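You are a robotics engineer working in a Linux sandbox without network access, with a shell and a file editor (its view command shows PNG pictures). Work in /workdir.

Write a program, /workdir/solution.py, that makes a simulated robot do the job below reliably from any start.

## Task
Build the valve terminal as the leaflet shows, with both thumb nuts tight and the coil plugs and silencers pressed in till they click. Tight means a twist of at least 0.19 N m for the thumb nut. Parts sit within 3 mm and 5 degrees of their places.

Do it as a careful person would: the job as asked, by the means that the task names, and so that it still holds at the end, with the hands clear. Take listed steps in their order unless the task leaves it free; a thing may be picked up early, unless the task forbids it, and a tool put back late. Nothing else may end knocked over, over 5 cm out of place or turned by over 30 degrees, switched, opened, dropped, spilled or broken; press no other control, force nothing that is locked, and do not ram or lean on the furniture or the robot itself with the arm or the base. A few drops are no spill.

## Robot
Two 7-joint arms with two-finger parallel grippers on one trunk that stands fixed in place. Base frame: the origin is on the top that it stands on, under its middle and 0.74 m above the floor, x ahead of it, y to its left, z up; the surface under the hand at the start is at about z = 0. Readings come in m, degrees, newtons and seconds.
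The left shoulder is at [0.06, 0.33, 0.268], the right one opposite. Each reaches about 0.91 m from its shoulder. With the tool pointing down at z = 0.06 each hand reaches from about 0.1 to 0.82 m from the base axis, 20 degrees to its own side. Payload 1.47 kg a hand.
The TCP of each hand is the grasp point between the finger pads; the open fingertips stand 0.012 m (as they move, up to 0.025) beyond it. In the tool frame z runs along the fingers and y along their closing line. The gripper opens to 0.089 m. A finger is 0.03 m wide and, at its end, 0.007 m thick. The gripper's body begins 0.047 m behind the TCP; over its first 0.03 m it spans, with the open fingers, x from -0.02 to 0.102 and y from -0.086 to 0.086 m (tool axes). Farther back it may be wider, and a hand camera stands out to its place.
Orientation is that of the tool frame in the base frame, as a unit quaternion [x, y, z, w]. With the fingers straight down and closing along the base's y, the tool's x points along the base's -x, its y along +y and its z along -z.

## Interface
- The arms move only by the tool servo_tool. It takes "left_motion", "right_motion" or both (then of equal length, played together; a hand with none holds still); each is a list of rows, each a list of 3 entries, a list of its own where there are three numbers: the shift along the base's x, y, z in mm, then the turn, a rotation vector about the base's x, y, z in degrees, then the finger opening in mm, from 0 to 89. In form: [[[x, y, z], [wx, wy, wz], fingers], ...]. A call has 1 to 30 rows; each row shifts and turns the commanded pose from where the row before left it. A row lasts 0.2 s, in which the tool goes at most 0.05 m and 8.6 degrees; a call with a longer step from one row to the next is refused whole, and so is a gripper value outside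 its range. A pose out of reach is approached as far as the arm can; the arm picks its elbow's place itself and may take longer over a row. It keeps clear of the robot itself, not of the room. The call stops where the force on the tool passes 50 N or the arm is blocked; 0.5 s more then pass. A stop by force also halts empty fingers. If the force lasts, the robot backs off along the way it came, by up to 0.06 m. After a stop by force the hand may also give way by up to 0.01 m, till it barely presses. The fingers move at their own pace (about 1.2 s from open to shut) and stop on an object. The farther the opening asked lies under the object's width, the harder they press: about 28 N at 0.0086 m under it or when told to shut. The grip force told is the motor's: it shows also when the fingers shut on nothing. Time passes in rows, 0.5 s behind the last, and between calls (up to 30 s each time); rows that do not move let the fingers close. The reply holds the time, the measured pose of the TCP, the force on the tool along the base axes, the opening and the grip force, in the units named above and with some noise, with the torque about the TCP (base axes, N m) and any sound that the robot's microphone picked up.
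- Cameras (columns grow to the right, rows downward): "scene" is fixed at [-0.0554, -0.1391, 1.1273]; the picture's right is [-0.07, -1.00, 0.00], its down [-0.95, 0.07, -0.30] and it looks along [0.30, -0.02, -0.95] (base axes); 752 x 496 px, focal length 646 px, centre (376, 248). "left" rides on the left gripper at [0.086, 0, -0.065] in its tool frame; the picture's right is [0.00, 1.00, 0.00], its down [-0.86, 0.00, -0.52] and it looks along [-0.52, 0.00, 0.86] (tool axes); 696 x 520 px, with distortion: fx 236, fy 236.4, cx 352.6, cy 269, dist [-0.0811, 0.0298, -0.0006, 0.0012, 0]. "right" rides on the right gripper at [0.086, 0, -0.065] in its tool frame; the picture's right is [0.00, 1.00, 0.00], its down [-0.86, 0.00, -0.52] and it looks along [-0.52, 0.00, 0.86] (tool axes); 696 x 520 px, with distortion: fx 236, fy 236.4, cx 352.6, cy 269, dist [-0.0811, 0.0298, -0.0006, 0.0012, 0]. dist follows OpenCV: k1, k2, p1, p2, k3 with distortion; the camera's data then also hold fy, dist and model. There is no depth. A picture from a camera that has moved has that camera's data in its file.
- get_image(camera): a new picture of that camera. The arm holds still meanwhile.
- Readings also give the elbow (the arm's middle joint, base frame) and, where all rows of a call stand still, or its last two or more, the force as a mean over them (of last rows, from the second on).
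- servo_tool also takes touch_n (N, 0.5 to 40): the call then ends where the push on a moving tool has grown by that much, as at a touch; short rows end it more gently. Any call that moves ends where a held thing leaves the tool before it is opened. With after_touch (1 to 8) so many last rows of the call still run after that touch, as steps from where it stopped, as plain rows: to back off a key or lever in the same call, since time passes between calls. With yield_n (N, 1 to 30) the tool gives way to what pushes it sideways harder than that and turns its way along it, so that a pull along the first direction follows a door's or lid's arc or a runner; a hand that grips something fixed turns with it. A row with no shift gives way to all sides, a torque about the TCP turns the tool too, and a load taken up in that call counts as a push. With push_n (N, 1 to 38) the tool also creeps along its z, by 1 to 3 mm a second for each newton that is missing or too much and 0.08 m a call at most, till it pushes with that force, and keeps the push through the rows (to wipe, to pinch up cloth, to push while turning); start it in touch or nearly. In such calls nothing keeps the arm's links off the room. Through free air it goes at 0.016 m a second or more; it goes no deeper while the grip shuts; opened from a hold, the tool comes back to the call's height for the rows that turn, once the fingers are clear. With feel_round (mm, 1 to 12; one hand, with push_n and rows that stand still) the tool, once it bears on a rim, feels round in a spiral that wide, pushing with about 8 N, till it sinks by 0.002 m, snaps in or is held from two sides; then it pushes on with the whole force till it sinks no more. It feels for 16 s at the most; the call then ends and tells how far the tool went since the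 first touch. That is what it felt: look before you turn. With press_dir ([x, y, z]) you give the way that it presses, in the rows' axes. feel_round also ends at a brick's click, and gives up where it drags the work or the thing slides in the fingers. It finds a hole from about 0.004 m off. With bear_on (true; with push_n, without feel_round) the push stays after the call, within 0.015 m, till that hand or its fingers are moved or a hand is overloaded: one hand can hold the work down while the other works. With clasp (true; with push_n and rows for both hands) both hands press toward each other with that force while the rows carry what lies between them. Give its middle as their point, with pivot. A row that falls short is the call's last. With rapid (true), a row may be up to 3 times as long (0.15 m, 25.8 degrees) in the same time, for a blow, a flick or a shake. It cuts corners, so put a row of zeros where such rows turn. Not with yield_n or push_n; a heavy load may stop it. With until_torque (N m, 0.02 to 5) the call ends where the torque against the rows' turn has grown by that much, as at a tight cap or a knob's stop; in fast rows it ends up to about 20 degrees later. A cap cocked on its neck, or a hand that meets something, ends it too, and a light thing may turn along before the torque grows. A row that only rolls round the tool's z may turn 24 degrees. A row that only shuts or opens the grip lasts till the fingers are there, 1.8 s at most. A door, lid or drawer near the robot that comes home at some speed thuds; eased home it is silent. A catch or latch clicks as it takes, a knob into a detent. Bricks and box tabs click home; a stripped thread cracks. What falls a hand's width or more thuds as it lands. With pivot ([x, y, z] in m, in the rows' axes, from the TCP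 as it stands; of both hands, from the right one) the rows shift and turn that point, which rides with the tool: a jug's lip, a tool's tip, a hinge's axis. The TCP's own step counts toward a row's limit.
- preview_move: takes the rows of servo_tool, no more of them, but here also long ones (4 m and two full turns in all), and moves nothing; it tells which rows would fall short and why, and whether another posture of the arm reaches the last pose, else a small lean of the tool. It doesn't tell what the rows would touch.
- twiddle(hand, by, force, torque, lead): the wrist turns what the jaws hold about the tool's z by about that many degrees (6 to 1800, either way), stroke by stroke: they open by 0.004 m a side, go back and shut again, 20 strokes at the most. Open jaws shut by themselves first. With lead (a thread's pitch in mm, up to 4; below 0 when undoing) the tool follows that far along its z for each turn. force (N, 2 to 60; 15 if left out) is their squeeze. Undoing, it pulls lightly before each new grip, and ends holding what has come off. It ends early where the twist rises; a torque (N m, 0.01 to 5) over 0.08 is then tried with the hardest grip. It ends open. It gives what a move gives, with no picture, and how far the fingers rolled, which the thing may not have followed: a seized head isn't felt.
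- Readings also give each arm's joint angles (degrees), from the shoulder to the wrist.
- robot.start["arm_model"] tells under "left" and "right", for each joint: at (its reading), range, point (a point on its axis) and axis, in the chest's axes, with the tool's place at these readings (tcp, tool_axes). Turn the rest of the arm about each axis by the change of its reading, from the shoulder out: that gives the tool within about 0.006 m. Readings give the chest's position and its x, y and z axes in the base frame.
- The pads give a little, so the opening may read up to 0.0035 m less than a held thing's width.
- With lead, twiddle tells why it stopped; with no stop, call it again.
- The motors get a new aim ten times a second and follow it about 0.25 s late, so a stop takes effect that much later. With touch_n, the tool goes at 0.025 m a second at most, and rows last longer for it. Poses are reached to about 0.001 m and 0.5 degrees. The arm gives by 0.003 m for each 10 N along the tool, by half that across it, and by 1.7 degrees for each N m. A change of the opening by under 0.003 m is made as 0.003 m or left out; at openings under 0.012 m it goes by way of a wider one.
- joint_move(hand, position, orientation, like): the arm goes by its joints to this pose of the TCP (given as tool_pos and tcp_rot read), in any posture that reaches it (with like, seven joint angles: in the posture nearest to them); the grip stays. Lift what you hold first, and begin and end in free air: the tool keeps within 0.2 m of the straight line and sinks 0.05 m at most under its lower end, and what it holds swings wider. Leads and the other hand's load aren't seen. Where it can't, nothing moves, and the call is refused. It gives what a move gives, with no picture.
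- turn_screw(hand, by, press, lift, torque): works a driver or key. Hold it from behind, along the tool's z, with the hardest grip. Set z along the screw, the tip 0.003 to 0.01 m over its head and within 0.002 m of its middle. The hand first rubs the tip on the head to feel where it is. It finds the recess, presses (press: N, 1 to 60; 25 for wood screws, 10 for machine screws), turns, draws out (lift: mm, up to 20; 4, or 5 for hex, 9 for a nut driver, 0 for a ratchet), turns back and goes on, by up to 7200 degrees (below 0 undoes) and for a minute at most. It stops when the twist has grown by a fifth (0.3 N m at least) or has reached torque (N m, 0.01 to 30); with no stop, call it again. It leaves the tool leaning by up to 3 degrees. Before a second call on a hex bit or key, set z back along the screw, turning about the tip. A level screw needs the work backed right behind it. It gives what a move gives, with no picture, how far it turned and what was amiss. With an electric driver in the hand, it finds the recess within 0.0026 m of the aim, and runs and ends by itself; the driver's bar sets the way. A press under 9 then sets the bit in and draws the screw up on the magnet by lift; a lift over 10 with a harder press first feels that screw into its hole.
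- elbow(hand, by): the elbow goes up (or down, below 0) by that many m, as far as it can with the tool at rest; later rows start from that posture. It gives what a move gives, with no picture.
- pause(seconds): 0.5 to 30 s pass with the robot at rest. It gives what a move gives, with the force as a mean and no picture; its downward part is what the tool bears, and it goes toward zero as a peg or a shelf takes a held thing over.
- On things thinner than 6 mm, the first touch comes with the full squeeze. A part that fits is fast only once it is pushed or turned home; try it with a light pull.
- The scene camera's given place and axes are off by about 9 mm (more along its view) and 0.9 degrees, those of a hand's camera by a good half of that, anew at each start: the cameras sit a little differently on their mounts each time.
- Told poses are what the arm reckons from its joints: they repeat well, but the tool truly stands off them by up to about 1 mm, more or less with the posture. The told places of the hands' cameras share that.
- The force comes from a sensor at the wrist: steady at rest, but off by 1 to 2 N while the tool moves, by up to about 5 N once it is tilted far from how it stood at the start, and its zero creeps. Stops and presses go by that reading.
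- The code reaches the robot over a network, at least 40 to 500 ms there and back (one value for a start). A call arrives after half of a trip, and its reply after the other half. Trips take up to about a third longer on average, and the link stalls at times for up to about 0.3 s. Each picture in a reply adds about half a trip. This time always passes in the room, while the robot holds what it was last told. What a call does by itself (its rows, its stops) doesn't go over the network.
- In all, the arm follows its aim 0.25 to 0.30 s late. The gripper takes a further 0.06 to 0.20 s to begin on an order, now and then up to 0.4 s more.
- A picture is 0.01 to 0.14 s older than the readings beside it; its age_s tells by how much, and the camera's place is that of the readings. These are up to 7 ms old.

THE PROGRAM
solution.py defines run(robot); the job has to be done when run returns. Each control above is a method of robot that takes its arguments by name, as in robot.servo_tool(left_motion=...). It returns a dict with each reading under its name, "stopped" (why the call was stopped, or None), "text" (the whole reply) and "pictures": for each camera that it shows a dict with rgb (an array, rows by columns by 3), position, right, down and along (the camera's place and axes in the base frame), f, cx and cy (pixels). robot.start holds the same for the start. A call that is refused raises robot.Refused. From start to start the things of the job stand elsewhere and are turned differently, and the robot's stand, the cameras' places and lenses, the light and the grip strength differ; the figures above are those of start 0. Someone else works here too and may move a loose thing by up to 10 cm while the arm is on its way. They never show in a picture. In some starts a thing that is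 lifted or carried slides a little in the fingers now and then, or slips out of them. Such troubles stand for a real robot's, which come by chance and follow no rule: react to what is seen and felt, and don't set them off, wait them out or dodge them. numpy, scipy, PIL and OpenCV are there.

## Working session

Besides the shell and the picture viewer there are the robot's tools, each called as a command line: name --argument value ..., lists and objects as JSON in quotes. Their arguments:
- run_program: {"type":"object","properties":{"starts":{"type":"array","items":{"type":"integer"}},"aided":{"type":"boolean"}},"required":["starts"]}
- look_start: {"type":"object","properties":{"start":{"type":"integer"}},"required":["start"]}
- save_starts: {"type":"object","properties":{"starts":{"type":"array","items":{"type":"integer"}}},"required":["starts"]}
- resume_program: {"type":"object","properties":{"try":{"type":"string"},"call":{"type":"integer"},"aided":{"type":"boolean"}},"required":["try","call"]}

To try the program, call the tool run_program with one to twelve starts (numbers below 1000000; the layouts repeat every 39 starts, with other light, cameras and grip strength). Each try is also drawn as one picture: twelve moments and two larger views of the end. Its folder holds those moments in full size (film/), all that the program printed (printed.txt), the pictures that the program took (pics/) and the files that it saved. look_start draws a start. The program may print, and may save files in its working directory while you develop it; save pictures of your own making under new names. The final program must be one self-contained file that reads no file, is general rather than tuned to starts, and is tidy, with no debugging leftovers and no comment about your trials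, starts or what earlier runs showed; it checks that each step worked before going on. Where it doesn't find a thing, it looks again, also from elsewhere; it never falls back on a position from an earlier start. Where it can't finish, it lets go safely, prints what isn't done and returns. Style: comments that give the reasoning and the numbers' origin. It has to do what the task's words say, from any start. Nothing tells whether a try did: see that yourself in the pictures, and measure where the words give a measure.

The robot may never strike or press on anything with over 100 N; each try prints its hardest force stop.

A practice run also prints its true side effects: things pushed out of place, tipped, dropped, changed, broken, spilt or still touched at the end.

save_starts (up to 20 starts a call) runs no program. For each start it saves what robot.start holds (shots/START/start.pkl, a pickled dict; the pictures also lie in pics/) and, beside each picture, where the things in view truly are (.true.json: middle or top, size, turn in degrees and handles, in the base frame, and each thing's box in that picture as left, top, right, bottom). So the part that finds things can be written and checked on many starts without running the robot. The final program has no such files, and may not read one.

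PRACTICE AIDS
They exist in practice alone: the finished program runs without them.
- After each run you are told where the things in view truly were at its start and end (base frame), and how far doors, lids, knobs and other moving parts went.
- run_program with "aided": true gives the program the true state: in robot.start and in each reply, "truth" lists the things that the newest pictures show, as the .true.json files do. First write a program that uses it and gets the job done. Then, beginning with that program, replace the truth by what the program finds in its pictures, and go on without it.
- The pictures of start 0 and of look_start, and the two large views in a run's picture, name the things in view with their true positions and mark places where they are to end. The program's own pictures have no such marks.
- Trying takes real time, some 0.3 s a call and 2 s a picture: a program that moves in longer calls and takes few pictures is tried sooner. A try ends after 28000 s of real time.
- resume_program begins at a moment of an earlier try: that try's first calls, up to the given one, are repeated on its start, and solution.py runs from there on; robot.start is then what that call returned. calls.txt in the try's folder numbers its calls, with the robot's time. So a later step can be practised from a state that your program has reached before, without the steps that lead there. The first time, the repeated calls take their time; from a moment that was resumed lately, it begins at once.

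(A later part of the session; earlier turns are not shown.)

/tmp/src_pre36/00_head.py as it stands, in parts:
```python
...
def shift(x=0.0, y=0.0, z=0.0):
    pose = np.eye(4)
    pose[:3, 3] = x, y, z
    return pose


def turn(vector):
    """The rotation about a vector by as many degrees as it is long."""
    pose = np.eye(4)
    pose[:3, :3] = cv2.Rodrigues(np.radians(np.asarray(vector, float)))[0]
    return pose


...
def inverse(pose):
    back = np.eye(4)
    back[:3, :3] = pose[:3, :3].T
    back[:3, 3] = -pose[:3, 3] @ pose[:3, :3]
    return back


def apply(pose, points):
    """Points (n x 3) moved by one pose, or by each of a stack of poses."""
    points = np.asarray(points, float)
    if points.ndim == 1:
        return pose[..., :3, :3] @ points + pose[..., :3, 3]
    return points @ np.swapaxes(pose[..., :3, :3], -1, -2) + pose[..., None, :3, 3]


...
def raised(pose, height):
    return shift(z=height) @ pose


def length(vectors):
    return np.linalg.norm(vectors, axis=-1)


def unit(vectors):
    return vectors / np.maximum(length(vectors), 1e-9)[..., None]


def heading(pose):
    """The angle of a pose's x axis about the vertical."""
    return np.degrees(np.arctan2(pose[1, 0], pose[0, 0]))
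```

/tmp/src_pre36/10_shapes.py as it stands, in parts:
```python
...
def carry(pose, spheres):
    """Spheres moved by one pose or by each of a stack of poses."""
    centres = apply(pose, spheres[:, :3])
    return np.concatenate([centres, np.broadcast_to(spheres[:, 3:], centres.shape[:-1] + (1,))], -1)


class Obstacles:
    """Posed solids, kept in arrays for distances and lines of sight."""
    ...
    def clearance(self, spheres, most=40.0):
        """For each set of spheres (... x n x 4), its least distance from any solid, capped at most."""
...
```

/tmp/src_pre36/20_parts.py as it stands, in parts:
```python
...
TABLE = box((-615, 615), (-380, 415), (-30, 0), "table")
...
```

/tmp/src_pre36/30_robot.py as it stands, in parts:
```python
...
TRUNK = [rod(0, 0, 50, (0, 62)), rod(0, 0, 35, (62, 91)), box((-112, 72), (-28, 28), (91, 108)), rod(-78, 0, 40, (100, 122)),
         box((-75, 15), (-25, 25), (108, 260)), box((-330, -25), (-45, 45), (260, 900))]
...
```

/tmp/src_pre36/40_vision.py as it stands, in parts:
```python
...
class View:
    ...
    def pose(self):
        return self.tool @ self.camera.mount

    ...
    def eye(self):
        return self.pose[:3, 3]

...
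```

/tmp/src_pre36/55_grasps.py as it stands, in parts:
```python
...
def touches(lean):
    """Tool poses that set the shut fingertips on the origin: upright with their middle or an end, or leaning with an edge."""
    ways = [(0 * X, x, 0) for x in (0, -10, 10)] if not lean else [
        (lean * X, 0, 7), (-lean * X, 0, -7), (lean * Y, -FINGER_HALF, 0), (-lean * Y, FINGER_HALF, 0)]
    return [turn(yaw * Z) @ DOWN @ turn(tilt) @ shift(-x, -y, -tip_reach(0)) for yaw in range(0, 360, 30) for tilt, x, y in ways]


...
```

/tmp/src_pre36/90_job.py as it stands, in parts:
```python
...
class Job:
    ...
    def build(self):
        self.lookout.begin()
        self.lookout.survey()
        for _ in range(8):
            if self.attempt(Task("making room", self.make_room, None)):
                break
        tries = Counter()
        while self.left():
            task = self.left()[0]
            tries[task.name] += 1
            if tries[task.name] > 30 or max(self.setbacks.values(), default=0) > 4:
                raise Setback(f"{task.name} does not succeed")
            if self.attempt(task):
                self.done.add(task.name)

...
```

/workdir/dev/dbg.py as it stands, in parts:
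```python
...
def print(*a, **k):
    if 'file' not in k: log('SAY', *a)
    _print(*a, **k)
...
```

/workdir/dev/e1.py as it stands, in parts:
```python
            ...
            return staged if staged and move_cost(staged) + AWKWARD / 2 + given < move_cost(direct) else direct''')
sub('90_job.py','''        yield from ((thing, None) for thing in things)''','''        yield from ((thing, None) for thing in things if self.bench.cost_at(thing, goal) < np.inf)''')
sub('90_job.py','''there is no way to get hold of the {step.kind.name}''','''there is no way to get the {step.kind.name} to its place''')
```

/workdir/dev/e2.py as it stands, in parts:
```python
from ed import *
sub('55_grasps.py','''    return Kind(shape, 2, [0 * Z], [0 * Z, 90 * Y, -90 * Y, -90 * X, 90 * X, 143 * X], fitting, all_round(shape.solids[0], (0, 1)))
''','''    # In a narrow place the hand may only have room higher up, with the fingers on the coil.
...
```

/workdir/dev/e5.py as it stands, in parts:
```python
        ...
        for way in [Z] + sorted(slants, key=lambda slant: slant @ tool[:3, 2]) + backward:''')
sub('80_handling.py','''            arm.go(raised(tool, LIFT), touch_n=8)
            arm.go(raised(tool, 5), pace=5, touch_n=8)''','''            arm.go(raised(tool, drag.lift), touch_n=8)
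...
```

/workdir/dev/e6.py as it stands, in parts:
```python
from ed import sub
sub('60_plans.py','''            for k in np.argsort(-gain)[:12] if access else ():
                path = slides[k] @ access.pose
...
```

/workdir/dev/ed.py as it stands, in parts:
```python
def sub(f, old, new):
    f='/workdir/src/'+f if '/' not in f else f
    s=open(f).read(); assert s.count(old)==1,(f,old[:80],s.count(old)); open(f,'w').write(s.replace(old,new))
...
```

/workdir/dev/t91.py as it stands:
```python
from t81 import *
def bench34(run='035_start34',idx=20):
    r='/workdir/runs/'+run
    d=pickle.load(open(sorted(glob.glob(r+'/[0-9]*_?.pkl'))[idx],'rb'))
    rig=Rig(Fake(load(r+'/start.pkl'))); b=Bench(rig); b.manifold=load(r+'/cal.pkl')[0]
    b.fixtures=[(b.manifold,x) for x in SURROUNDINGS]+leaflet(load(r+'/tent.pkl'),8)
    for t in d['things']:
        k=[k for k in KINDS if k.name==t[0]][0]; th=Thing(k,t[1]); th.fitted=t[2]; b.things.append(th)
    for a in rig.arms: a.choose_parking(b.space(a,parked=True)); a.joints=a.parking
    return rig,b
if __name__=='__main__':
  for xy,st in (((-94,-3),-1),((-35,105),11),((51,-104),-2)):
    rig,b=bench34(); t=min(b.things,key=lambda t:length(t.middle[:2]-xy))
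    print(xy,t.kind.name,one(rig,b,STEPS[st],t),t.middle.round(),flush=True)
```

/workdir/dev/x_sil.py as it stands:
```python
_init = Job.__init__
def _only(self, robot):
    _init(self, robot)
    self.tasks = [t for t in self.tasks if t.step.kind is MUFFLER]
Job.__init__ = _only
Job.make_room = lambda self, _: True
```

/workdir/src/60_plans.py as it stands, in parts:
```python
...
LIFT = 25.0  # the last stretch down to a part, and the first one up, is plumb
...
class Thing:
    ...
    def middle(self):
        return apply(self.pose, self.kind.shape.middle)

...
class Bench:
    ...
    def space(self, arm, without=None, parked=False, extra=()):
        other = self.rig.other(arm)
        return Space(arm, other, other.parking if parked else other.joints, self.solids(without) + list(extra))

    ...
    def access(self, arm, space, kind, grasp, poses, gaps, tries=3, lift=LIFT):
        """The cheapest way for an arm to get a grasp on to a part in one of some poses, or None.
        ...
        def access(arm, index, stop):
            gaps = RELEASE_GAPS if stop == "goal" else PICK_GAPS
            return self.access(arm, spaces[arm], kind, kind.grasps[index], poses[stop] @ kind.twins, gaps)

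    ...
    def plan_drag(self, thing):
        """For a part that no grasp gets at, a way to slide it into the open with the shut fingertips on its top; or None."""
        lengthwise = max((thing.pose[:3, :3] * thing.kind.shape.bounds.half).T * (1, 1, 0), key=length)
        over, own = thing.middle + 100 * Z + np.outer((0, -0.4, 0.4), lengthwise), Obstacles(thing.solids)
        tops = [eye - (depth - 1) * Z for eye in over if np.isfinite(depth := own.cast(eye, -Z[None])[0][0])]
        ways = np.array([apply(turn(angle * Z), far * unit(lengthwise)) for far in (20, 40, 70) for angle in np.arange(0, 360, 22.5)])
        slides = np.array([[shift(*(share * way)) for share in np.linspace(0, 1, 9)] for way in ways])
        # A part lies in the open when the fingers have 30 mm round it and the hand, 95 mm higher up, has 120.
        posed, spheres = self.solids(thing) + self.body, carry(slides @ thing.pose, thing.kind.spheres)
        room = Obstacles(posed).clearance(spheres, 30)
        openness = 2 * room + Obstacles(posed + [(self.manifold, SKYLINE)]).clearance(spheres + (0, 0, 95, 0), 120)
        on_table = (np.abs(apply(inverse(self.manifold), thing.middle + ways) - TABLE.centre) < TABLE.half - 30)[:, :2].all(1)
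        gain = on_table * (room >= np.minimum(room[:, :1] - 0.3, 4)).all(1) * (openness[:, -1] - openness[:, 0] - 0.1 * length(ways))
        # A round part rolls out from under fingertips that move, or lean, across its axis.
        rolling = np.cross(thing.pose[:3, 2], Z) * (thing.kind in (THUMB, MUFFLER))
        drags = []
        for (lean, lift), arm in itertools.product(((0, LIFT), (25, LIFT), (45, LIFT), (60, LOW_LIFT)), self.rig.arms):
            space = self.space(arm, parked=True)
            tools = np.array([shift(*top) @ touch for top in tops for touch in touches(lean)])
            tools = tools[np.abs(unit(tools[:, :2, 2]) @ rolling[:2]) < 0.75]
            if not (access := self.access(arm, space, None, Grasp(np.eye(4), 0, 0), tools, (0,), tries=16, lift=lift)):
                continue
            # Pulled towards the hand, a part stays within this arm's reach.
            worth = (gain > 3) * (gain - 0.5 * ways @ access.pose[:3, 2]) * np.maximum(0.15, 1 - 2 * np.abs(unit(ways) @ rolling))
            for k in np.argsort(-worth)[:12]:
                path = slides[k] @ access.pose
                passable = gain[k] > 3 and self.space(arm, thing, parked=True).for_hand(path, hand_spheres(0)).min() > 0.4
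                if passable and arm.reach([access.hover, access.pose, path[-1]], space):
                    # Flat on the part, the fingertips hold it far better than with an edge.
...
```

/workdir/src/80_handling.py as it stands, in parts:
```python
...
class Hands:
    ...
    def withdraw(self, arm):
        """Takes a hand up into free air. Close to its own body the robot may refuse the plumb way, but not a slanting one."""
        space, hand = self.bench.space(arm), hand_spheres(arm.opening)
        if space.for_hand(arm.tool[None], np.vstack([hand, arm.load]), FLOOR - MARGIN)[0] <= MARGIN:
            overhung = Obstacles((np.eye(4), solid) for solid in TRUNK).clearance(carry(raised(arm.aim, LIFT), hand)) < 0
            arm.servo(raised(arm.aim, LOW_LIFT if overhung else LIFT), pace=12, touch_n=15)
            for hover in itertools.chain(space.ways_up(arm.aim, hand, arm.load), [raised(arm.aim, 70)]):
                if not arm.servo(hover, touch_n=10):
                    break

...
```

```bash
cd /workdir/dev; cat > e7.py <<'E'
from ed import sub
sub('60_plans.py','''        ways = np.array([apply(turn(angle * Z), far * unit(lengthwise)) for far in (20, 40, 70) for angle in np.arange(0, 360, 22.5)])''',
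'''        ways = np.array([apply(turn(22.5 * k * Z), far * unit(lengthwise)) for far in (20, 40, 70) for k in range(16)])''')
sub('60_plans.py','''        on_table = (np.abs(apply(inverse(self.manifold), thing.middle + ways) - TABLE.centre) < TABLE.half - 30)[:, :2].all(1)
        gain = on_table * (room >= np.minimum(room[:, :1] - 0.3, 4)).all(1) * (openness[:, -1] - openness[:, 0] - 0.1 * length(ways))
''','''        on_table = (np.abs(apply(inverse(self.manifold), thing.middle + ways) - TABLE.centre) < TABLE.half - 30)[:, :2].all(1)
        unhindered = (room >= np.minimum(room[:, :1] - 0.3, 4)).all(1)
        gain = on_table * unhindered * (openness[:, -1] - openness[:, 0] - 0.1 * length(ways))
''')
sub('90_job.py','default=0) > 4:','default=0) > 6:')
E
python e7.py; cd ..; python build.py dev/dbg.py dev/x_sil.py; python -c "import solution"
```

```text
(no output)
```

run_program --starts '[73,112,151]' --aided true

```text
start 73: the program ran to its end; ended at 288 s after 128 calls; force stops 0; side effects: none; picture: runs/037_start73/film.png
truly, at the start (base frame, m): solenoid valve middle [0.386, 0.479, 0.03], turned 92.0 degrees; solenoid valve middle [0.333, 0.397, 0.03], turned 36.0 degrees; solenoid valve middle [0.703, 0.408, 0.03], turned -174.0 degrees; solenoid valve middle [0.468, 0.23, 0.03], turned 164.0 degrees; blanking block middle [0.571, 0.477, 0.015], turned 126.0 degrees; clamp bar middle [0.258, 0.243, 0.005], turned -145.0 degrees; thumb nut middle [0.139, 0.234, 0.009], turned 53.0 degrees; thumb nut middle [0.421, 0.114, 0.009], turned 105.0 degrees; silencer middle [-0.094, -0.004, 0.008], turned -31.0 degrees; silencer middle [0.051, -0.105, 0.008], turned -115.0 degrees; coil plug middle [0.038, 0.12, 0.009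], turned -150.0 degrees; coil plug middle [0.354, -0.151, 0.009], turned 13.0 degrees; coil plug middle [-0.034, 0.105, 0.009], turned -103.0 degrees; leaflet middle [0.553, 0.035, 0.133], turned -129.0 degrees; silencer holder middle [0.194, -0.081, 0.009], turned -135.0 degrees
truly, at the end (base frame, m): solenoid valve middle [0.386, 0.479, 0.03], turned 92.0 degrees; solenoid valve middle [0.333, 0.397, 0.03], turned 36.0 degrees; solenoid valve middle [0.703, 0.408, 0.03], turned -174.0 degrees; solenoid valve middle [0.468, 0.23, 0.03], turned 164.0 degrees; blanking block middle [0.571, 0.477, 0.015], turned 126.0 degrees; clamp bar middle [0.258, 0.243, 0.005], turned -145.0 degrees; thumb nut middle [0.139, 0.234, 0.009], turned 53.0 degrees; thumb nut middle [0.421, 0.114, 0.009], turned 105.0 degrees; silencer middle [-0.094, -0.004, 0.008], turned -31.0 degrees; silencer middle [0.455, 0.288, 0.057], turned 132.0 degrees; coil plug middle [0.038, 0.12, 0.009], turned -150.0 degrees; coil plug middle [0.354, -0.151, 0.009], turned 13.0 degrees; coil plug middle [0.097, 0.044, 0.009], turned 99.0 degrees; coil plug middle [-0.034, 0.105, 0.009], turned -103.0 degrees; leaflet middle [0.553, 0.035, 0.133], turned -129.0 degrees; silencer holder middle [0.194, -0.081, 0.009], turned -135.0 degrees
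fitting the left silencer: no free way for the arm
fitting the right silencer: there is no way to get the silencer to its place
fitting the right silencer: there is no way to get the silencer to its place
fitting the right silencer: there is no way to get the silencer to its place
fitting the right silencer: there is no way to get the silencer to its place
fitting the right silencer: there is no way to get the silencer to its place
fitting the right silencer: there is no way to get the silencer to its place
fitting the right silencer: there is no way to get the silencer to its place
Stopped: fitting the right silencer does not succeed. Not done: fitting the right silencer, pressing in the right silencer.
real 395 cpu 70 sim 288 calls 128 pics 28 fitted 1

start 112: the program ran to its end; ended at 254 s after 125 calls; force stops 0; side effects: none; picture: runs/037_start112/film.png
truly, at the start (base frame, m): solenoid valve middle [0.386, 0.479, 0.03], turned 92.0 degrees; solenoid valve middle [0.333, 0.397, 0.03], turned 36.0 degrees; solenoid valve middle [0.703, 0.408, 0.03], turned -174.0 degrees; solenoid valve middle [0.468, 0.23, 0.03], turned 164.0 degrees; blanking block middle [0.571, 0.477, 0.015], turned 126.0 degrees; clamp bar middle [0.258, 0.243, 0.005], turned -145.0 degrees; thumb nut middle [0.139, 0.234, 0.009], turned 53.0 degrees; thumb nut middle [0.421, 0.114, 0.009], turned 105.0 degrees; silencer middle [0.051, -0.105, 0.008], turned -115.0 degrees; coil plug middle [0.038, 0.12, 0.009], turned -150.0 degrees; coil plug middle [0.354, -0.151, 0.009], turned 13.0 degrees; coil plug middle [0.097, 0.044, 0.009], turned 99.0 degrees; leaflet middle [0.553, 0.035, 0.133], turned -129.0 degrees; silencer holder middle [0.194, -0.081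, 0.009], turned -135.0 degrees
truly, at the end (base frame, m): solenoid valve middle [0.386, 0.479, 0.03], turned 92.0 degrees; solenoid valve middle [0.333, 0.397, 0.03], turned 36.0 degrees; solenoid valve middle [0.703, 0.408, 0.03], turned -174.0 degrees; solenoid valve middle [0.468, 0.23, 0.03], turned 164.0 degrees; blanking block middle [0.571, 0.477, 0.015], turned 126.0 degrees; clamp bar middle [0.258, 0.243, 0.005], turned -145.0 degrees; thumb nut middle [0.139, 0.234, 0.009], turned 53.0 degrees; thumb nut middle [0.421, 0.114, 0.009], turned 105.0 degrees; silencer middle [-0.094, -0.004, 0.008], turned -31.0 degrees; silencer middle [0.455, 0.288, 0.057], turned 109.0 degrees; coil plug middle [0.038, 0.12, 0.009], turned -150.0 degrees; coil plug middle [0.354, -0.151, 0.009], turned 13.0 degrees; coil plug middle [0.097, 0.044, 0.009], turned 99.0 degrees; coil plug middle [-0.034, 0.105, 0.009], turned -103.0 degrees; leaflet middle [0.553, 0.035, 0.133], turned -129.0 degrees; silencer holder middle [0.194, -0.081, 0.009], turned -135.0 degrees
fitting the left silencer: no free way for the arm
fitting the right silencer: there is no way to get the silencer to its place
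fitting the right silencer: there is no way to get the silencer to its place
fitting the right silencer: there is no way to get the silencer to its place
fitting the right silencer: there is no way to get the silencer to its place
fitting the right silencer: there is no way to get the silencer to its place
fitting the right silencer: there is no way to get the silencer to its place
fitting the right silencer: there is no way to get the silencer to its place
Stopped: fitting the right silencer does not succeed. Not done: fitting the right silencer, pressing in the right silencer.
real 358 cpu 77 sim 254 calls 125 pics 28 fitted 1

start 151: the program ran to its end; ended at 494 s after 271 calls; force stops 0; side effects: none; picture: runs/037_start151/film.png
truly, at the start (base frame, m): solenoid valve middle [0.386, 0.479, 0.03], turned 92.0 degrees; solenoid valve middle [0.333, 0.397, 0.03], turned 36.0 degrees; solenoid valve middle [0.703, 0.408, 0.03], turned -174.0 degrees; solenoid valve middle [0.468, 0.23, 0.03], turned 164.0 degrees; blanking block middle [0.571, 0.477, 0.015], turned 126.0 degrees; clamp bar middle [0.258, 0.243, 0.005], turned -145.0 degrees; thumb nut middle [0.139, 0.234, 0.009], turned 53.0 degrees; thumb nut middle [0.421, 0.114, 0.009], turned 105.0 degrees; silencer middle [-0.094, -0.004, 0.008], turned -31.0 degrees; silencer middle [0.051, -0.105, 0.008], turned -115.0 degrees; coil plug middle [0.038, 0.12, 0.009], turned -150.0 degrees; coil plug middle [0.354, -0.151, 0.009], turned 13.0 degrees; coil plug middle [0.097, 0.044, 0.009], turned 99.0 degrees; coil plug middle [-0.034, 0.105, 0.009], turned -103.0 degrees; leaflet middle [0.553, 0.035, 0.133], turned -129.0 degrees; silencer holder middle [0.194, -0.081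, 0.009], turned -135.0 degrees
truly, at the end (base frame, m): solenoid valve middle [0.386, 0.479, 0.03], turned 92.0 degrees; solenoid valve middle [0.333, 0.397, 0.03], turned 36.0 degrees; solenoid valve middle [0.468, 0.23, 0.03], turned 164.0 degrees; clamp bar middle [0.258, 0.243, 0.005], turned -145.0 degrees; thumb nut middle [0.139, 0.234, 0.009], turned 53.0 degrees; thumb nut middle [0.421, 0.114, 0.009], turned 105.0 degrees; silencer middle [0.235, 0.069, 0.057], turned -147.0 degrees; silencer middle [0.455, 0.288, 0.057], turned -125.0 degrees; coil plug middle [0.038, 0.12, 0.009], turned -150.0 degrees; coil plug middle [0.354, -0.151, 0.009], turned 13.0 degrees; coil plug middle [0.097, 0.044, 0.009], turned 99.0 degrees; coil plug middle [-0.034, 0.105, 0.009], turned -103.0 degrees; leaflet middle [0.553, 0.035, 0.133], turned -129.0 degrees; silencer holder middle [0.194, -0.081, 0.009], turned -135.0 degrees
fitting the right silencer: the robot refuses the way
real 627 cpu 89 sim 494 calls 271 pics 38 fitted 2
```

```bash
cd /workdir; for s in 73 112 151; do echo == $s; grep -vE "^  #" runs/037_start$s/log.txt | grep -vE "obs .* things [0-9.]+s  $" | sed -n '/DONE pressing in the left/,$p' | head -34 | cut -c1-200; grep -oE "\+silen\([^)]*\)" runs/037_start$s/log.txt | tr '\n' ' '; done
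```

```text
== 73
DONE pressing in the left silencer 253s
SAY fitting the right silencer: there is no way to get the silencer to its place
   obs 15 things 1.9s  +white(385,479,30|92,0 s0.8 t2.5) +blue (333,397,30|37,0 s1.0 t2.4)
AGAIN fitting the right silencer 253s
INSPECTED silencer [-92.93  -3.56   8.48]
AGAIN fitting the right silencer 253s
SAY fitting the right silencer: there is no way to get the silencer to its place
AGAIN fitting the right silencer 253s
INSPECTED silencer [-92.93  -3.56   8.48]
AGAIN fitting the right silencer 253s
SAY fitting the right silencer: there is no way to get the silencer to its place
AGAIN fitting the right silencer 253s
INSPECTED silencer [-92.93  -3.56   8.48]
AGAIN fitting the right silencer 253s
SAY fitting the right silencer: there is no way to get the silencer to its place
AGAIN fitting the right silencer 253s
INSPECTED silencer [-92.93  -3.56   8.48]
AGAIN fitting the right silencer 253s
SAY fitting the right silencer: there is no way to get the silencer to its place
AGAIN fitting the right silencer 253s
INSPECTED silencer [-92.93  -3.56   8.48]
AGAIN fitting the right silencer 253s
SAY fitting the right silencer: there is no way to get the silencer to its place
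AGAIN fitting the right silencer 253s
INSPECTED silencer [-92.93  -3.56   8.48]
AGAIN fitting the right silencer 253s
SAY fitting the right silencer: there is no way to get the silencer to its place
AGAIN fitting the right silencer 253s
SAY Stopped: fitting the right silencer does not succeed. Not done: fitting the right silencer, pressing in the right silencer.
SAY real 395 cpu 70 sim 288 calls 128 pics 28 fitted 1
+silen(51,-105,8|-24,93 s0.8 t2.0) +silen(-93,-4,8|-20,93 s0.6 t1.9) +silen(51,-106,8|-27,93 s1.4 t2.1) +silen(293,-18,8|135,93 s1.5 t2.2) +silen(292,-18,8|136,93 s1.1 t2.5) == 112
DONE pressing in the left silencer 224s
SAY fitting the right silencer: there is no way to get the silencer to its place
   obs 15 things 1.1s  +blue (333,397,30|37,0 s0.9 t2.3)
AGAIN fitting the right silencer 224s
INSPECTED silencer [-93.35  -3.66   8.48]
AGAIN fitting the right silencer 224s
SAY fitting the right silencer: there is no way to get the silencer to its place
AGAIN fitting the right silencer 224s
INSPECTED silencer [-93.35  -3.66   8.48]
AGAIN fitting the right silencer 224s
SAY fitting the right silencer: there is no way to get the silencer to its place
AGAIN fitting the right silencer 224s
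INSPECTED silencer [-93.35  -3.66   8.48]
AGAIN fitting the right silencer 224s
SAY fitting the right silencer: there is no way to get the silencer to its place
AGAIN fitting the right silencer 224s
INSPECTED silencer [-93.35  -3.66   8.48]
AGAIN fitting the right silencer 224s
SAY fitting the right silencer: there is no way to get the silencer to its place
AGAIN fitting the right silencer 224s
INSPECTED silencer [-93.35  -3.66   8.48]
AGAIN fitting the right silencer 224s
SAY fitting the right silencer: there is no way to get the silencer to its place
AGAIN fitting the right silencer 224s
INSPECTED silencer [-93.35  -3.66   8.48]
AGAIN fitting the right silencer 224s
SAY fitting the right silencer: there is no way to get the silencer to its place
AGAIN fitting the right silencer 224s
SAY Stopped: fitting the right silencer does not succeed. Not done: fitting the right silencer, pressing in the right silencer.
SAY real 358 cpu 77 sim 254 calls 125 pics 28 fitted 1
+silen(51,-105,8|-22,93 s0.8 t1.9) +silen(-93,-4,8|-19,93 s0.7 t1.8) +silen(52,-105,8|-26,93 s1.2 t2.2) +silen(293,-20,8|-46,93 s1.5 t2.1) +silen(293,-20,8|-45,93 s1.1 t2.4) == 151
DONE pressing in the left silencer 212s
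DRAG silencer [-93.  -3.   8.] left way [-7. 70.  0.] tool z [ 0.43 -0.75 -0.5 ] cost 47
   obs 15 things 1.0s  +coil (-33,106,9|-13,90 s1.1 t2.8) +coil (40,121,9|-59,90 s0.9 t2.6) +silen(-93,-4,8|-16,93 s1.1 t2.3)
   truth after [('lencer', array([-9.1, 68.4, -0.5]), -32.0, 93)]
AGAIN fitting the right silencer 248s
   obs 15 things 0.5s  +silen(-102,65,8|-16,93 s1.0 t2.2)
INSPECTED silencer [-101.56   65.35    8.48]
AGAIN fitting the right silencer 281s
PICK silencer [-102.   65.    8.] left STAGE to [366.  83.  10.] cost 19 74 2 real 374
   REFUSED joint_move it found no way there; nothing moved [ -85.   73. -108.  180.   78.   47.  166.]
   REFUSED joint_move it found no way there; nothing moved [ -85.   73. -108.  180.   78.   47.  166.]
   REFUSED joint_move it found no way there; nothing moved [ -85.   73. -108.  180.   78.   47.  166.]
   REFUSED joint_move it found no way there; nothing moved [ -85.   73. -108.  180.   78.   47.  166.]
SAY fitting the right silencer: the robot refuses the way
AGAIN fitting the right silencer 315s
DRAG silencer [-102.   65.    8.] left way [19. 67.  0.] tool z [ 0.35 -0.61 -0.71] cost 42
   obs 15 things 0.4s  +silen(-101,64,8|-20,93 s1.5 t2.5)
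   obs 15 things 0.4s -silen(-98,73,8|-20,93 s0.0 t2.5) +silen(-83,121,8|-17,93 s1.3 t2.5?)
   truth after [('lencer', array([18.5, 55.7, -0.5]), -34.0, 93), ('l plug', array([67.5, 39.7,  0.5]), -103.0, 90)]
AGAIN fitting the right silencer 358s
   obs 15 things 0.7s  +coil (-34,106,9|-13,90 s1.4 t2.8) +coil (39,121,9|-61,90 s1.2 t2.7)
STUDY silencer [-83. 121.   8.] 4 views -> (array([-83. , 121. ,   8.5]), 'up', array([ 0.86, -0.5 , -0.05]), 'yaw 168') 1s truth [('lencer', array([-0. ,  0. , -0.5]), -34.0, 93)]
INSPECTED silencer [-82.59 121.23   8.48]
AGAIN fitting the right silencer 376s
PICK silencer [-83. 121.   8.] left STAGE to [318. -21.  10.] cost 12 49 2 real 486
   low 0.60 [ 0.46 -0.56  0.01] truth [('lencer', array([-0.5,  0.6, -0.5]), -34.0, 93)]
   low 0.59 [-0.21  0.5  -0.04] truth [('lencer', array([-0.3,  0.1, -0.4]), -34.0, 93)]
   hold vs plan [0.28 0.   0.13 0.   0.1  0.  ]
   measure 0.57 [-0.01  0.32  0.17  0.    0.    0.02] truth [('lencer', array([-1.6, -0.6, -0.1]), -105.0, 93)]
   obs 15 things 0.8s  +coil (355,-152,9|103,90 s1.2 t2.7) +silen(293,-22,8|89,93 s1.5 t2.3)
AGAIN fitting the right silencer 427s
PICK silencer [293. -22.   8.] right fits cost 3 9 18 real 551
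   obs 15 things 1.0s  +silen(292,-22,8|89,93 s1.1 t2.5)
   low 0.65 [-0.15 -0.24  0.03] truth [('lencer', array([ 0.8,  0.5, -0.5]), -105.0, 93)]
+silen(53,-104,8|-27,93 s0.8 t2.2) +silen(-93,-3,8|-18,93 s0.7 t2.1) +silen(-93,-3,8|-16,93 s1.0 t2.5) +silen(52,-104,8|-26,93 s0.7 t2.3) +silen(293,-25,8|-90,93 s1.4 t2.5) +silen(292,-26,8|-91,93 s1.1 t2.6) +silen(-93,-4,8|-16,93 s1.1 t2.3) +silen(-102,65,8|-16,93 s1.0 t2.2) +silen(-101,64,8|-20,93 s1.5 t2.5) +silen(-83,121,8|-17,93 s1.3 t2.5?) +silen(293,-22,8|89,93 s1.5 t2.3) +silen(292,-22,8|89,93 s1.1 t2.5) 
```

```bash
cd /workdir/dev; cat > t97.py <<'E'
from t91 import *
rng=np.random.default_rng(0); N=0
for run in ('037_start73','037_start112','037_start151','035_start34'):
  for i in range(int(sys.argv[1])):
    rig,b=bench34(run,idx=16 if run[2]=='7' else 20); t=min(b.things,key=lambda t:length(t.middle[:2]-(-94,-3)))
    if i: t.pose=shift(*t.middle)@shift(*rng.normal(0,float(sys.argv[2]),2),0)@turn(rng.normal(0,float(sys.argv[3]))*Z)@shift(*-t.middle)@t.pose
    t0=time.time(); d=b.plan_drag(t); N+=not d
    print(run,t.middle.round(),round(heading(t.pose)),d and (d.arm.side,d.way.round(),d.access.pose[:3,2].round(2),d.access.pose[:3,0].round(2),'%.0f %.0f'%(d.access.cost,d.cost)),'%.0fs'%(time.time()-t0),flush=True)
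print('none',N)
E
export OMP_NUM_THREADS=1; python t97.py 4 1.5 5
```

```text
037_start73 [-93.  -4.   8.] -20 None 1s
037_start73 [-93.  -4.   8.] -17 ('left', array([-7., 70.,  0.]), array([ 0.43, -0.75, -0.5 ]), array([ 0.25, -0.43,  0.87]), '47 78') 2s
037_start73 [-93.  -4.   8.] -18 ('left', array([-5., 70.,  0.]), array([ 0.43, -0.75, -0.5 ]), array([ 0.25, -0.43,  0.87]), '47 78') 2s
037_start73 [-91.  -2.   8.] -24 None 1s
037_start112 [-93.  -4.   8.] -19 None 1s
037_start112 [-95.  -5.   8.] -19 None 1s
037_start112 [-97.  -4.   8.] -26 None 1s
037_start112 [-94.  -4.   8.] -21 None 1s
037_start151 [-93.  -3.   8.] -16 ('left', array([-7., 70.,  0.]), array([ 0.43, -0.75, -0.5 ]), array([ 0.25, -0.43,  0.87]), '47 78') 1s
037_start151 [-92.  -2.   8.] -17 ('left', array([-7., 70.,  0.]), array([ 0.43, -0.75, -0.5 ]), array([ 0.25, -0.43,  0.87]), '47 78') 2s
037_start151 [-91.  -4.   8.] -15 ('left', array([-9., 69.,  0.]), array([ 0.43, -0.75, -0.5 ]), array([ 0.25, -0.43,  0.87]), '47 78') 1s
037_start151 [-92.  -3.   8.] -20 None 1s
035_start34 [-94.  -3.   8.] -15 ('left', array([-10.,  69.,   0.]), array([ 0.43, -0.75, -0.5 ]), array([ 0.25, -0.43,  0.87]), '47 77') 2s
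035_start34 [-95.  -3.   8.] -13 ('left', array([-11.,  69.,   0.]), array([ 0.43, -0.75, -0.5 ]), array([ 0.25, -0.43,  0.87]), '46 76') 2s
035_start34 [-95.  -3.   8.] -15 ('left', array([-9., 69.,  0.]), array([ 0.43, -0.75, -0.5 ]), array([ 0.25, -0.43,  0.87]), '46 76') 2s
035_start34 [-93.  -2.   8.] -13 ('left', array([-12.,  69.,   0.]), array([ 0.43, -0.75, -0.5 ]), array([ 0.25, -0.43,  0.87]), '47 78') 1s
none 7
```

```bash
cd /workdir/dev; cat > e8.py <<'E'
from ed import sub
sub('55_grasps.py','for yaw in range(0, 360, 30) for tilt, x, y in ways]','for yaw in range(0, 360, 15) for tilt, x, y in ways]')
sub('60_plans.py','@ rolling[:2]) < 0.75]','@ rolling[:2]) < 0.8]')
sub('60_plans.py','tries=16','tries=30')
E
python e8.py; export OMP_NUM_THREADS=1; python t97.py 6 2 7
```

```text
037_start73 [-93.  -4.   8.] -20 ('left', array([-3., 70.,  0.]), array([ 0.43, -0.75, -0.5 ]), array([ 0.25, -0.43,  0.87]), '47 78') 2s
037_start73 [-93.  -4.   8.] -16 ('left', array([-8., 69.,  0.]), array([ 0.43, -0.75, -0.5 ]), array([ 0.25, -0.43,  0.87]), '47 78') 2s
037_start73 [-93.  -5.   8.] -18 ('left', array([-6., 70.,  0.]), array([ 0.43, -0.75, -0.5 ]), array([ 0.25, -0.43,  0.87]), '47 78') 3s
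037_start73 [-90.  -2.   8.] -25 ('left', array([ 3., 70.,  0.]), array([ 0.22, -0.84, -0.5 ]), array([ 0.13, -0.48,  0.87]), '60 91') 2s
037_start73 [-95.  -5.   8.] -20 ('left', array([-66.,  24.,   0.]), array([ 0.43, -0.75, -0.5 ]), array([ 0.25, -0.43,  0.87]), '46 77') 3s
037_start73 [-98.  -4.   8.] -29 ('left', array([-61.,  34.,   0.]), array([ 0.22, -0.84, -0.5 ]), array([ 0.13, -0.48,  0.87]), '57 88') 2s
037_start112 [-93.  -4.   8.] -19 ('left', array([-66.,  23.,   0.]), array([ 0.43, -0.75, -0.5 ]), array([ 0.25, -0.43,  0.87]), '47 78') 3s
037_start112 [-95.  -5.   8.] -22 ('left', array([-65.,  26.,   0.]), array([ 0.43, -0.75, -0.5 ]), array([ 0.25, -0.43,  0.87]), '46 78') 3s
037_start112 [-93.  -2.   8.] -20 ('left', array([-3., 70.,  0.]), array([ 0.43, -0.75, -0.5 ]), array([ 0.25, -0.43,  0.87]), '47 78') 2s
037_start112 [-91.  -5.   8.] -17 ('left', array([-7., 70.,  0.]), array([ 0.43, -0.75, -0.5 ]), array([ 0.25, -0.43,  0.87]), '47 79') 2s
037_start112 [-92.  -3.   8.] -25 ('left', array([ 2., 70.,  0.]), array([ 0.22, -0.84, -0.5 ]), array([ 0.13, -0.48,  0.87]), '59 90') 1s
037_start112 [-95.  -5.   8.] -18 ('left', array([-53.,  45.,   0.]), array([ 0.43, -0.75, -0.5 ]), array([ 0.25, -0.43,  0.87]), '46 77') 4s
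037_start151 [-93.  -3.   8.] -16 ('left', array([-7., 70.,  0.]), array([ 0.43, -0.75, -0.5 ]), array([ 0.25, -0.43,  0.87]), '47 78') 3s
037_start151 [-95.  -4.   8.] -18 ('left', array([-6., 70.,  0.]), array([ 0.43, -0.75, -0.5 ]), array([ 0.25, -0.43,  0.87]), '46 77') 4s
037_start151 [-92.  -3.   8.] -14 ('left', array([-10.,  69.,   0.]), array([ 0.43, -0.75, -0.5 ]), array([ 0.25, -0.43,  0.87]), '47 78') 3s
037_start151 [-94.  -4.   8.] -11 ('left', array([13., 69.,  0.]), array([ 0.43, -0.75, -0.5 ]), array([ 0.25, -0.43,  0.87]), '46 67') 4s
037_start151 [-90.  -6.   8.] -6 ('left', array([ 7., 70.,  0.]), array([ 0.61, -0.61, -0.5 ]), array([ 0.35, -0.35,  0.87]), '40 64') 4s
037_start151 [-90.  -2.   8.] -15 ('left', array([-10.,  69.,   0.]), array([ 0.43, -0.75, -0.5 ]), array([ 0.25, -0.43,  0.87]), '47 78') 3s
035_start34 [-94.  -3.   8.] -15 ('left', array([-10.,  69.,   0.]), array([ 0.43, -0.75, -0.5 ]), array([ 0.25, -0.43,  0.87]), '47 77') 4s
035_start34 [-94.   0.   8.] -1 ('left', array([ 1., 70.,  0.]), array([ 0.61, -0.61, -0.5 ]), array([ 0.35, -0.35,  0.87]), '39 58') 5s
035_start34 [-90.   0.   8.] -12 ('left', array([-13.,  69.,   0.]), array([ 0.43, -0.75, -0.5 ]), array([ 0.25, -0.43,  0.87]), '47 78') 3s
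035_start34 [-96.  -3.   8.] -10 ('left', array([12., 69.,  0.]), array([ 0.43, -0.75, -0.5 ]), array([ 0.25, -0.43,  0.87]), '45 66') 5s
035_start34 [-96.  -2.   8.] -12 ('left', array([14., 69.,  0.]), array([ 0.43, -0.75, -0.5 ]), array([ 0.25, -0.43,  0.87]), '45 66') 6s
035_start34 [-92.  -5.   8.] -19 ('left', array([-66.,  23.,   0.]), array([ 0.43, -0.75, -0.5 ]), array([ 0.25, -0.43,  0.87]), '47 78') 4s
none 0
```

```bash
cd /workdir/dev; cat > e9.py <<'E'
from ed import sub
sub('60_plans.py','for far in (20, 40, 70) for k','for far in (20, 40, 70, 100) for k')
E
python e9.py; export OMP_NUM_THREADS=1; (python t97.py 3 2 7 > /tmp/o1.txt &  python t81.py "[WHITE,BLANK,THUMB,COIL_PLUG,MUFFLER]" "range(1000,1020)" > /tmp/o2.txt; wait); cat /tmp/o1.txt /tmp/o2.txt
```

```text
037_start73 [-93.  -4.   8.] -20 ('left', array([ -4., 100.,   0.]), array([ 0.43, -0.75, -0.5 ]), array([ 0.25, -0.43,  0.87]), '47 74') 4s
037_start73 [-93.  -4.   8.] -16 ('left', array([-12.,  99.,   0.]), array([ 0.43, -0.75, -0.5 ]), array([ 0.25, -0.43,  0.87]), '47 74') 4s
037_start73 [-93.  -5.   8.] -18 ('left', array([ -9., 100.,   0.]), array([ 0.43, -0.75, -0.5 ]), array([ 0.25, -0.43,  0.87]), '47 74') 5s
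037_start112 [-93.  -4.   8.] -19 ('left', array([ -6., 100.,   0.]), array([ 0.43, -0.75, -0.5 ]), array([ 0.25, -0.43,  0.87]), '47 74') 5s
037_start112 [-91.  -2.   8.] -24 ('left', array([-69.,  73.,   0.]), array([ 0.22, -0.84, -0.5 ]), array([ 0.13, -0.48,  0.87]), '59 88') 3s
037_start112 [-96.  -5.   8.] -19 ('left', array([ -6., 100.,   0.]), array([ 0.43, -0.75, -0.5 ]), array([ 0.25, -0.43,  0.87]), '46 73') 5s
037_start151 [-93.  -3.   8.] -16 ('left', array([-11.,  99.,   0.]), array([ 0.43, -0.75, -0.5 ]), array([ 0.25, -0.43,  0.87]), '47 74') 4s
037_start151 [-98.  -4.   8.] -25 ('left', array([-67.,  74.,   0.]), array([ 0.22, -0.84, -0.5 ]), array([ 0.13, -0.48,  0.87]), '57 85') 4s
037_start151 [-94.  -4.   8.] -19 ('left', array([ -7., 100.,   0.]), array([ 0.43, -0.75, -0.5 ]), array([ 0.25, -0.43,  0.87]), '47 73') 5s
035_start34 [-94.  -3.   8.] -15 ('left', array([-14.,  99.,   0.]), array([ 0.43, -0.75, -0.5 ]), array([ 0.25, -0.43,  0.87]), '47 73') 4s
035_start34 [-93.  -0.   8.] -15 ('left', array([-12.,  99.,   0.]), array([ 0.43, -0.75, -0.5 ]), array([ 0.25, -0.43,  0.87]), '47 73') 4s
035_start34 [-91.  -4.   8.] -12 ('left', array([-18.,  98.,   0.]), array([ 0.43, -0.75, -0.5 ]), array([ 0.25, -0.43,  0.87]), '47 74') 4s
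none 0
1000 L 25 white valve [159. 303.] rho 103 yaw 69 OK ['l> g30 21+23+8'] 2s
1001 L 6 blanking block [139. 271.] rho 99 yaw -133 OK ['drag r [91. 41.] lean 45 c22', 'r> g24 20+2+2'] 15s
1002 L 28 thumb nut [164. 304.] rho 107 yaw 67 OK ['l> g31 20+16+7'] 12s
1003 L 25 coil plug [178. 328.] rho 118 yaw -100 OK ['drag l [53. 85.] lean 60 c15', 'l> g6 19+7+17'] 14s
1004 L 8 silencer [ 177. -339.] rho 117 yaw 45 OK ['r g0 0+15+2'] 2s
1005 L 27 white valve [173. 323.] rho 113 yaw 122 OK ['l> g75 45+27+2'] 2s
1006 L 28 blanking block [168. 272.] rho 123 yaw 146 OK ['l> g21 20+22+11'] 6s
1007 L 5 thumb nut [ 175. -347.] rho 116 yaw 162 OK ['r> g31 20+19+7'] 7s
1008 L 27 coil plug [174. 279.] rho 125 yaw 8 OK ['l g1 3+33+1'] 2s
1009 L 8 silencer [ 174. -303.] rho 117 yaw 179 OK ['r g0 0+29+2'] 7s
1010 L 8 white valve [ 172. -282.] rho 121 yaw -157 OK ['r> g21 20+30+12'] 3s
1011 L 25 blanking block [132. 263.] rho 99 yaw 143 OK ['l> g47 25+21+8'] 4s
1012 L 8 thumb nut [ 172. -317.] rho 113 yaw -152 OK ['r> g20 20+17+12'] 7s
1013 L 5 coil plug [ 159. -262.] rho 120 yaw -171 OK ['r g0 0+32+1'] 1s
1014 L 28 silencer [163. 339.] rho 104 yaw -127 OK ['l> g15 20+50+6'] 4s
1015 L 28 white valve [150. 284.] rho 101 yaw -110 OK ['l> g23 21+29+2'] 3s
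1016 L 28 blanking block [170. 351.] rho 112 yaw -152 OK ['l> g56 24+16+12'] 6s
1017 L 6 thumb nut [150. 292.] rho 98 yaw -140 OK ['l> g31 20+18+24'] 6s
1018 L 6 coil plug [173. 318.] rho 114 yaw 104 OK ['l g0 0+15+1'] 2s
1019 L 27 silencer [163. 322.] rho 103 yaw 97 OK ['drag l [27. 96.] lean 60 c15', 'l> g1 3+18+4'] 10s
n 20 fail 0 drags 3.0 time 5.716899836063385 15.084103107452393
```

```bash
cd /workdir/dev; cat > e10.py <<'E'
from ed import sub
sub('80_handling.py','''overhung = Obstacles((np.eye(4), solid) for solid in TRUNK).clearance(carry(raised(arm.aim, LIFT), hand)) < 0''','''overhung = space.body.clearance(carry(raised(arm.aim, LIFT), hand)) < 0''')
E
python e10.py; cd ..; awk 'length>132{print FILENAME": "FNR": "length}' src/*.py; rm -rf /tmp/src_038; cp -r src /tmp/src_038; python build.py dev/dbg.py; python -c "import solution"; df -h /workdir | tail -1
```

```text
/dev/vda        252G   14G   69G  17% /
```

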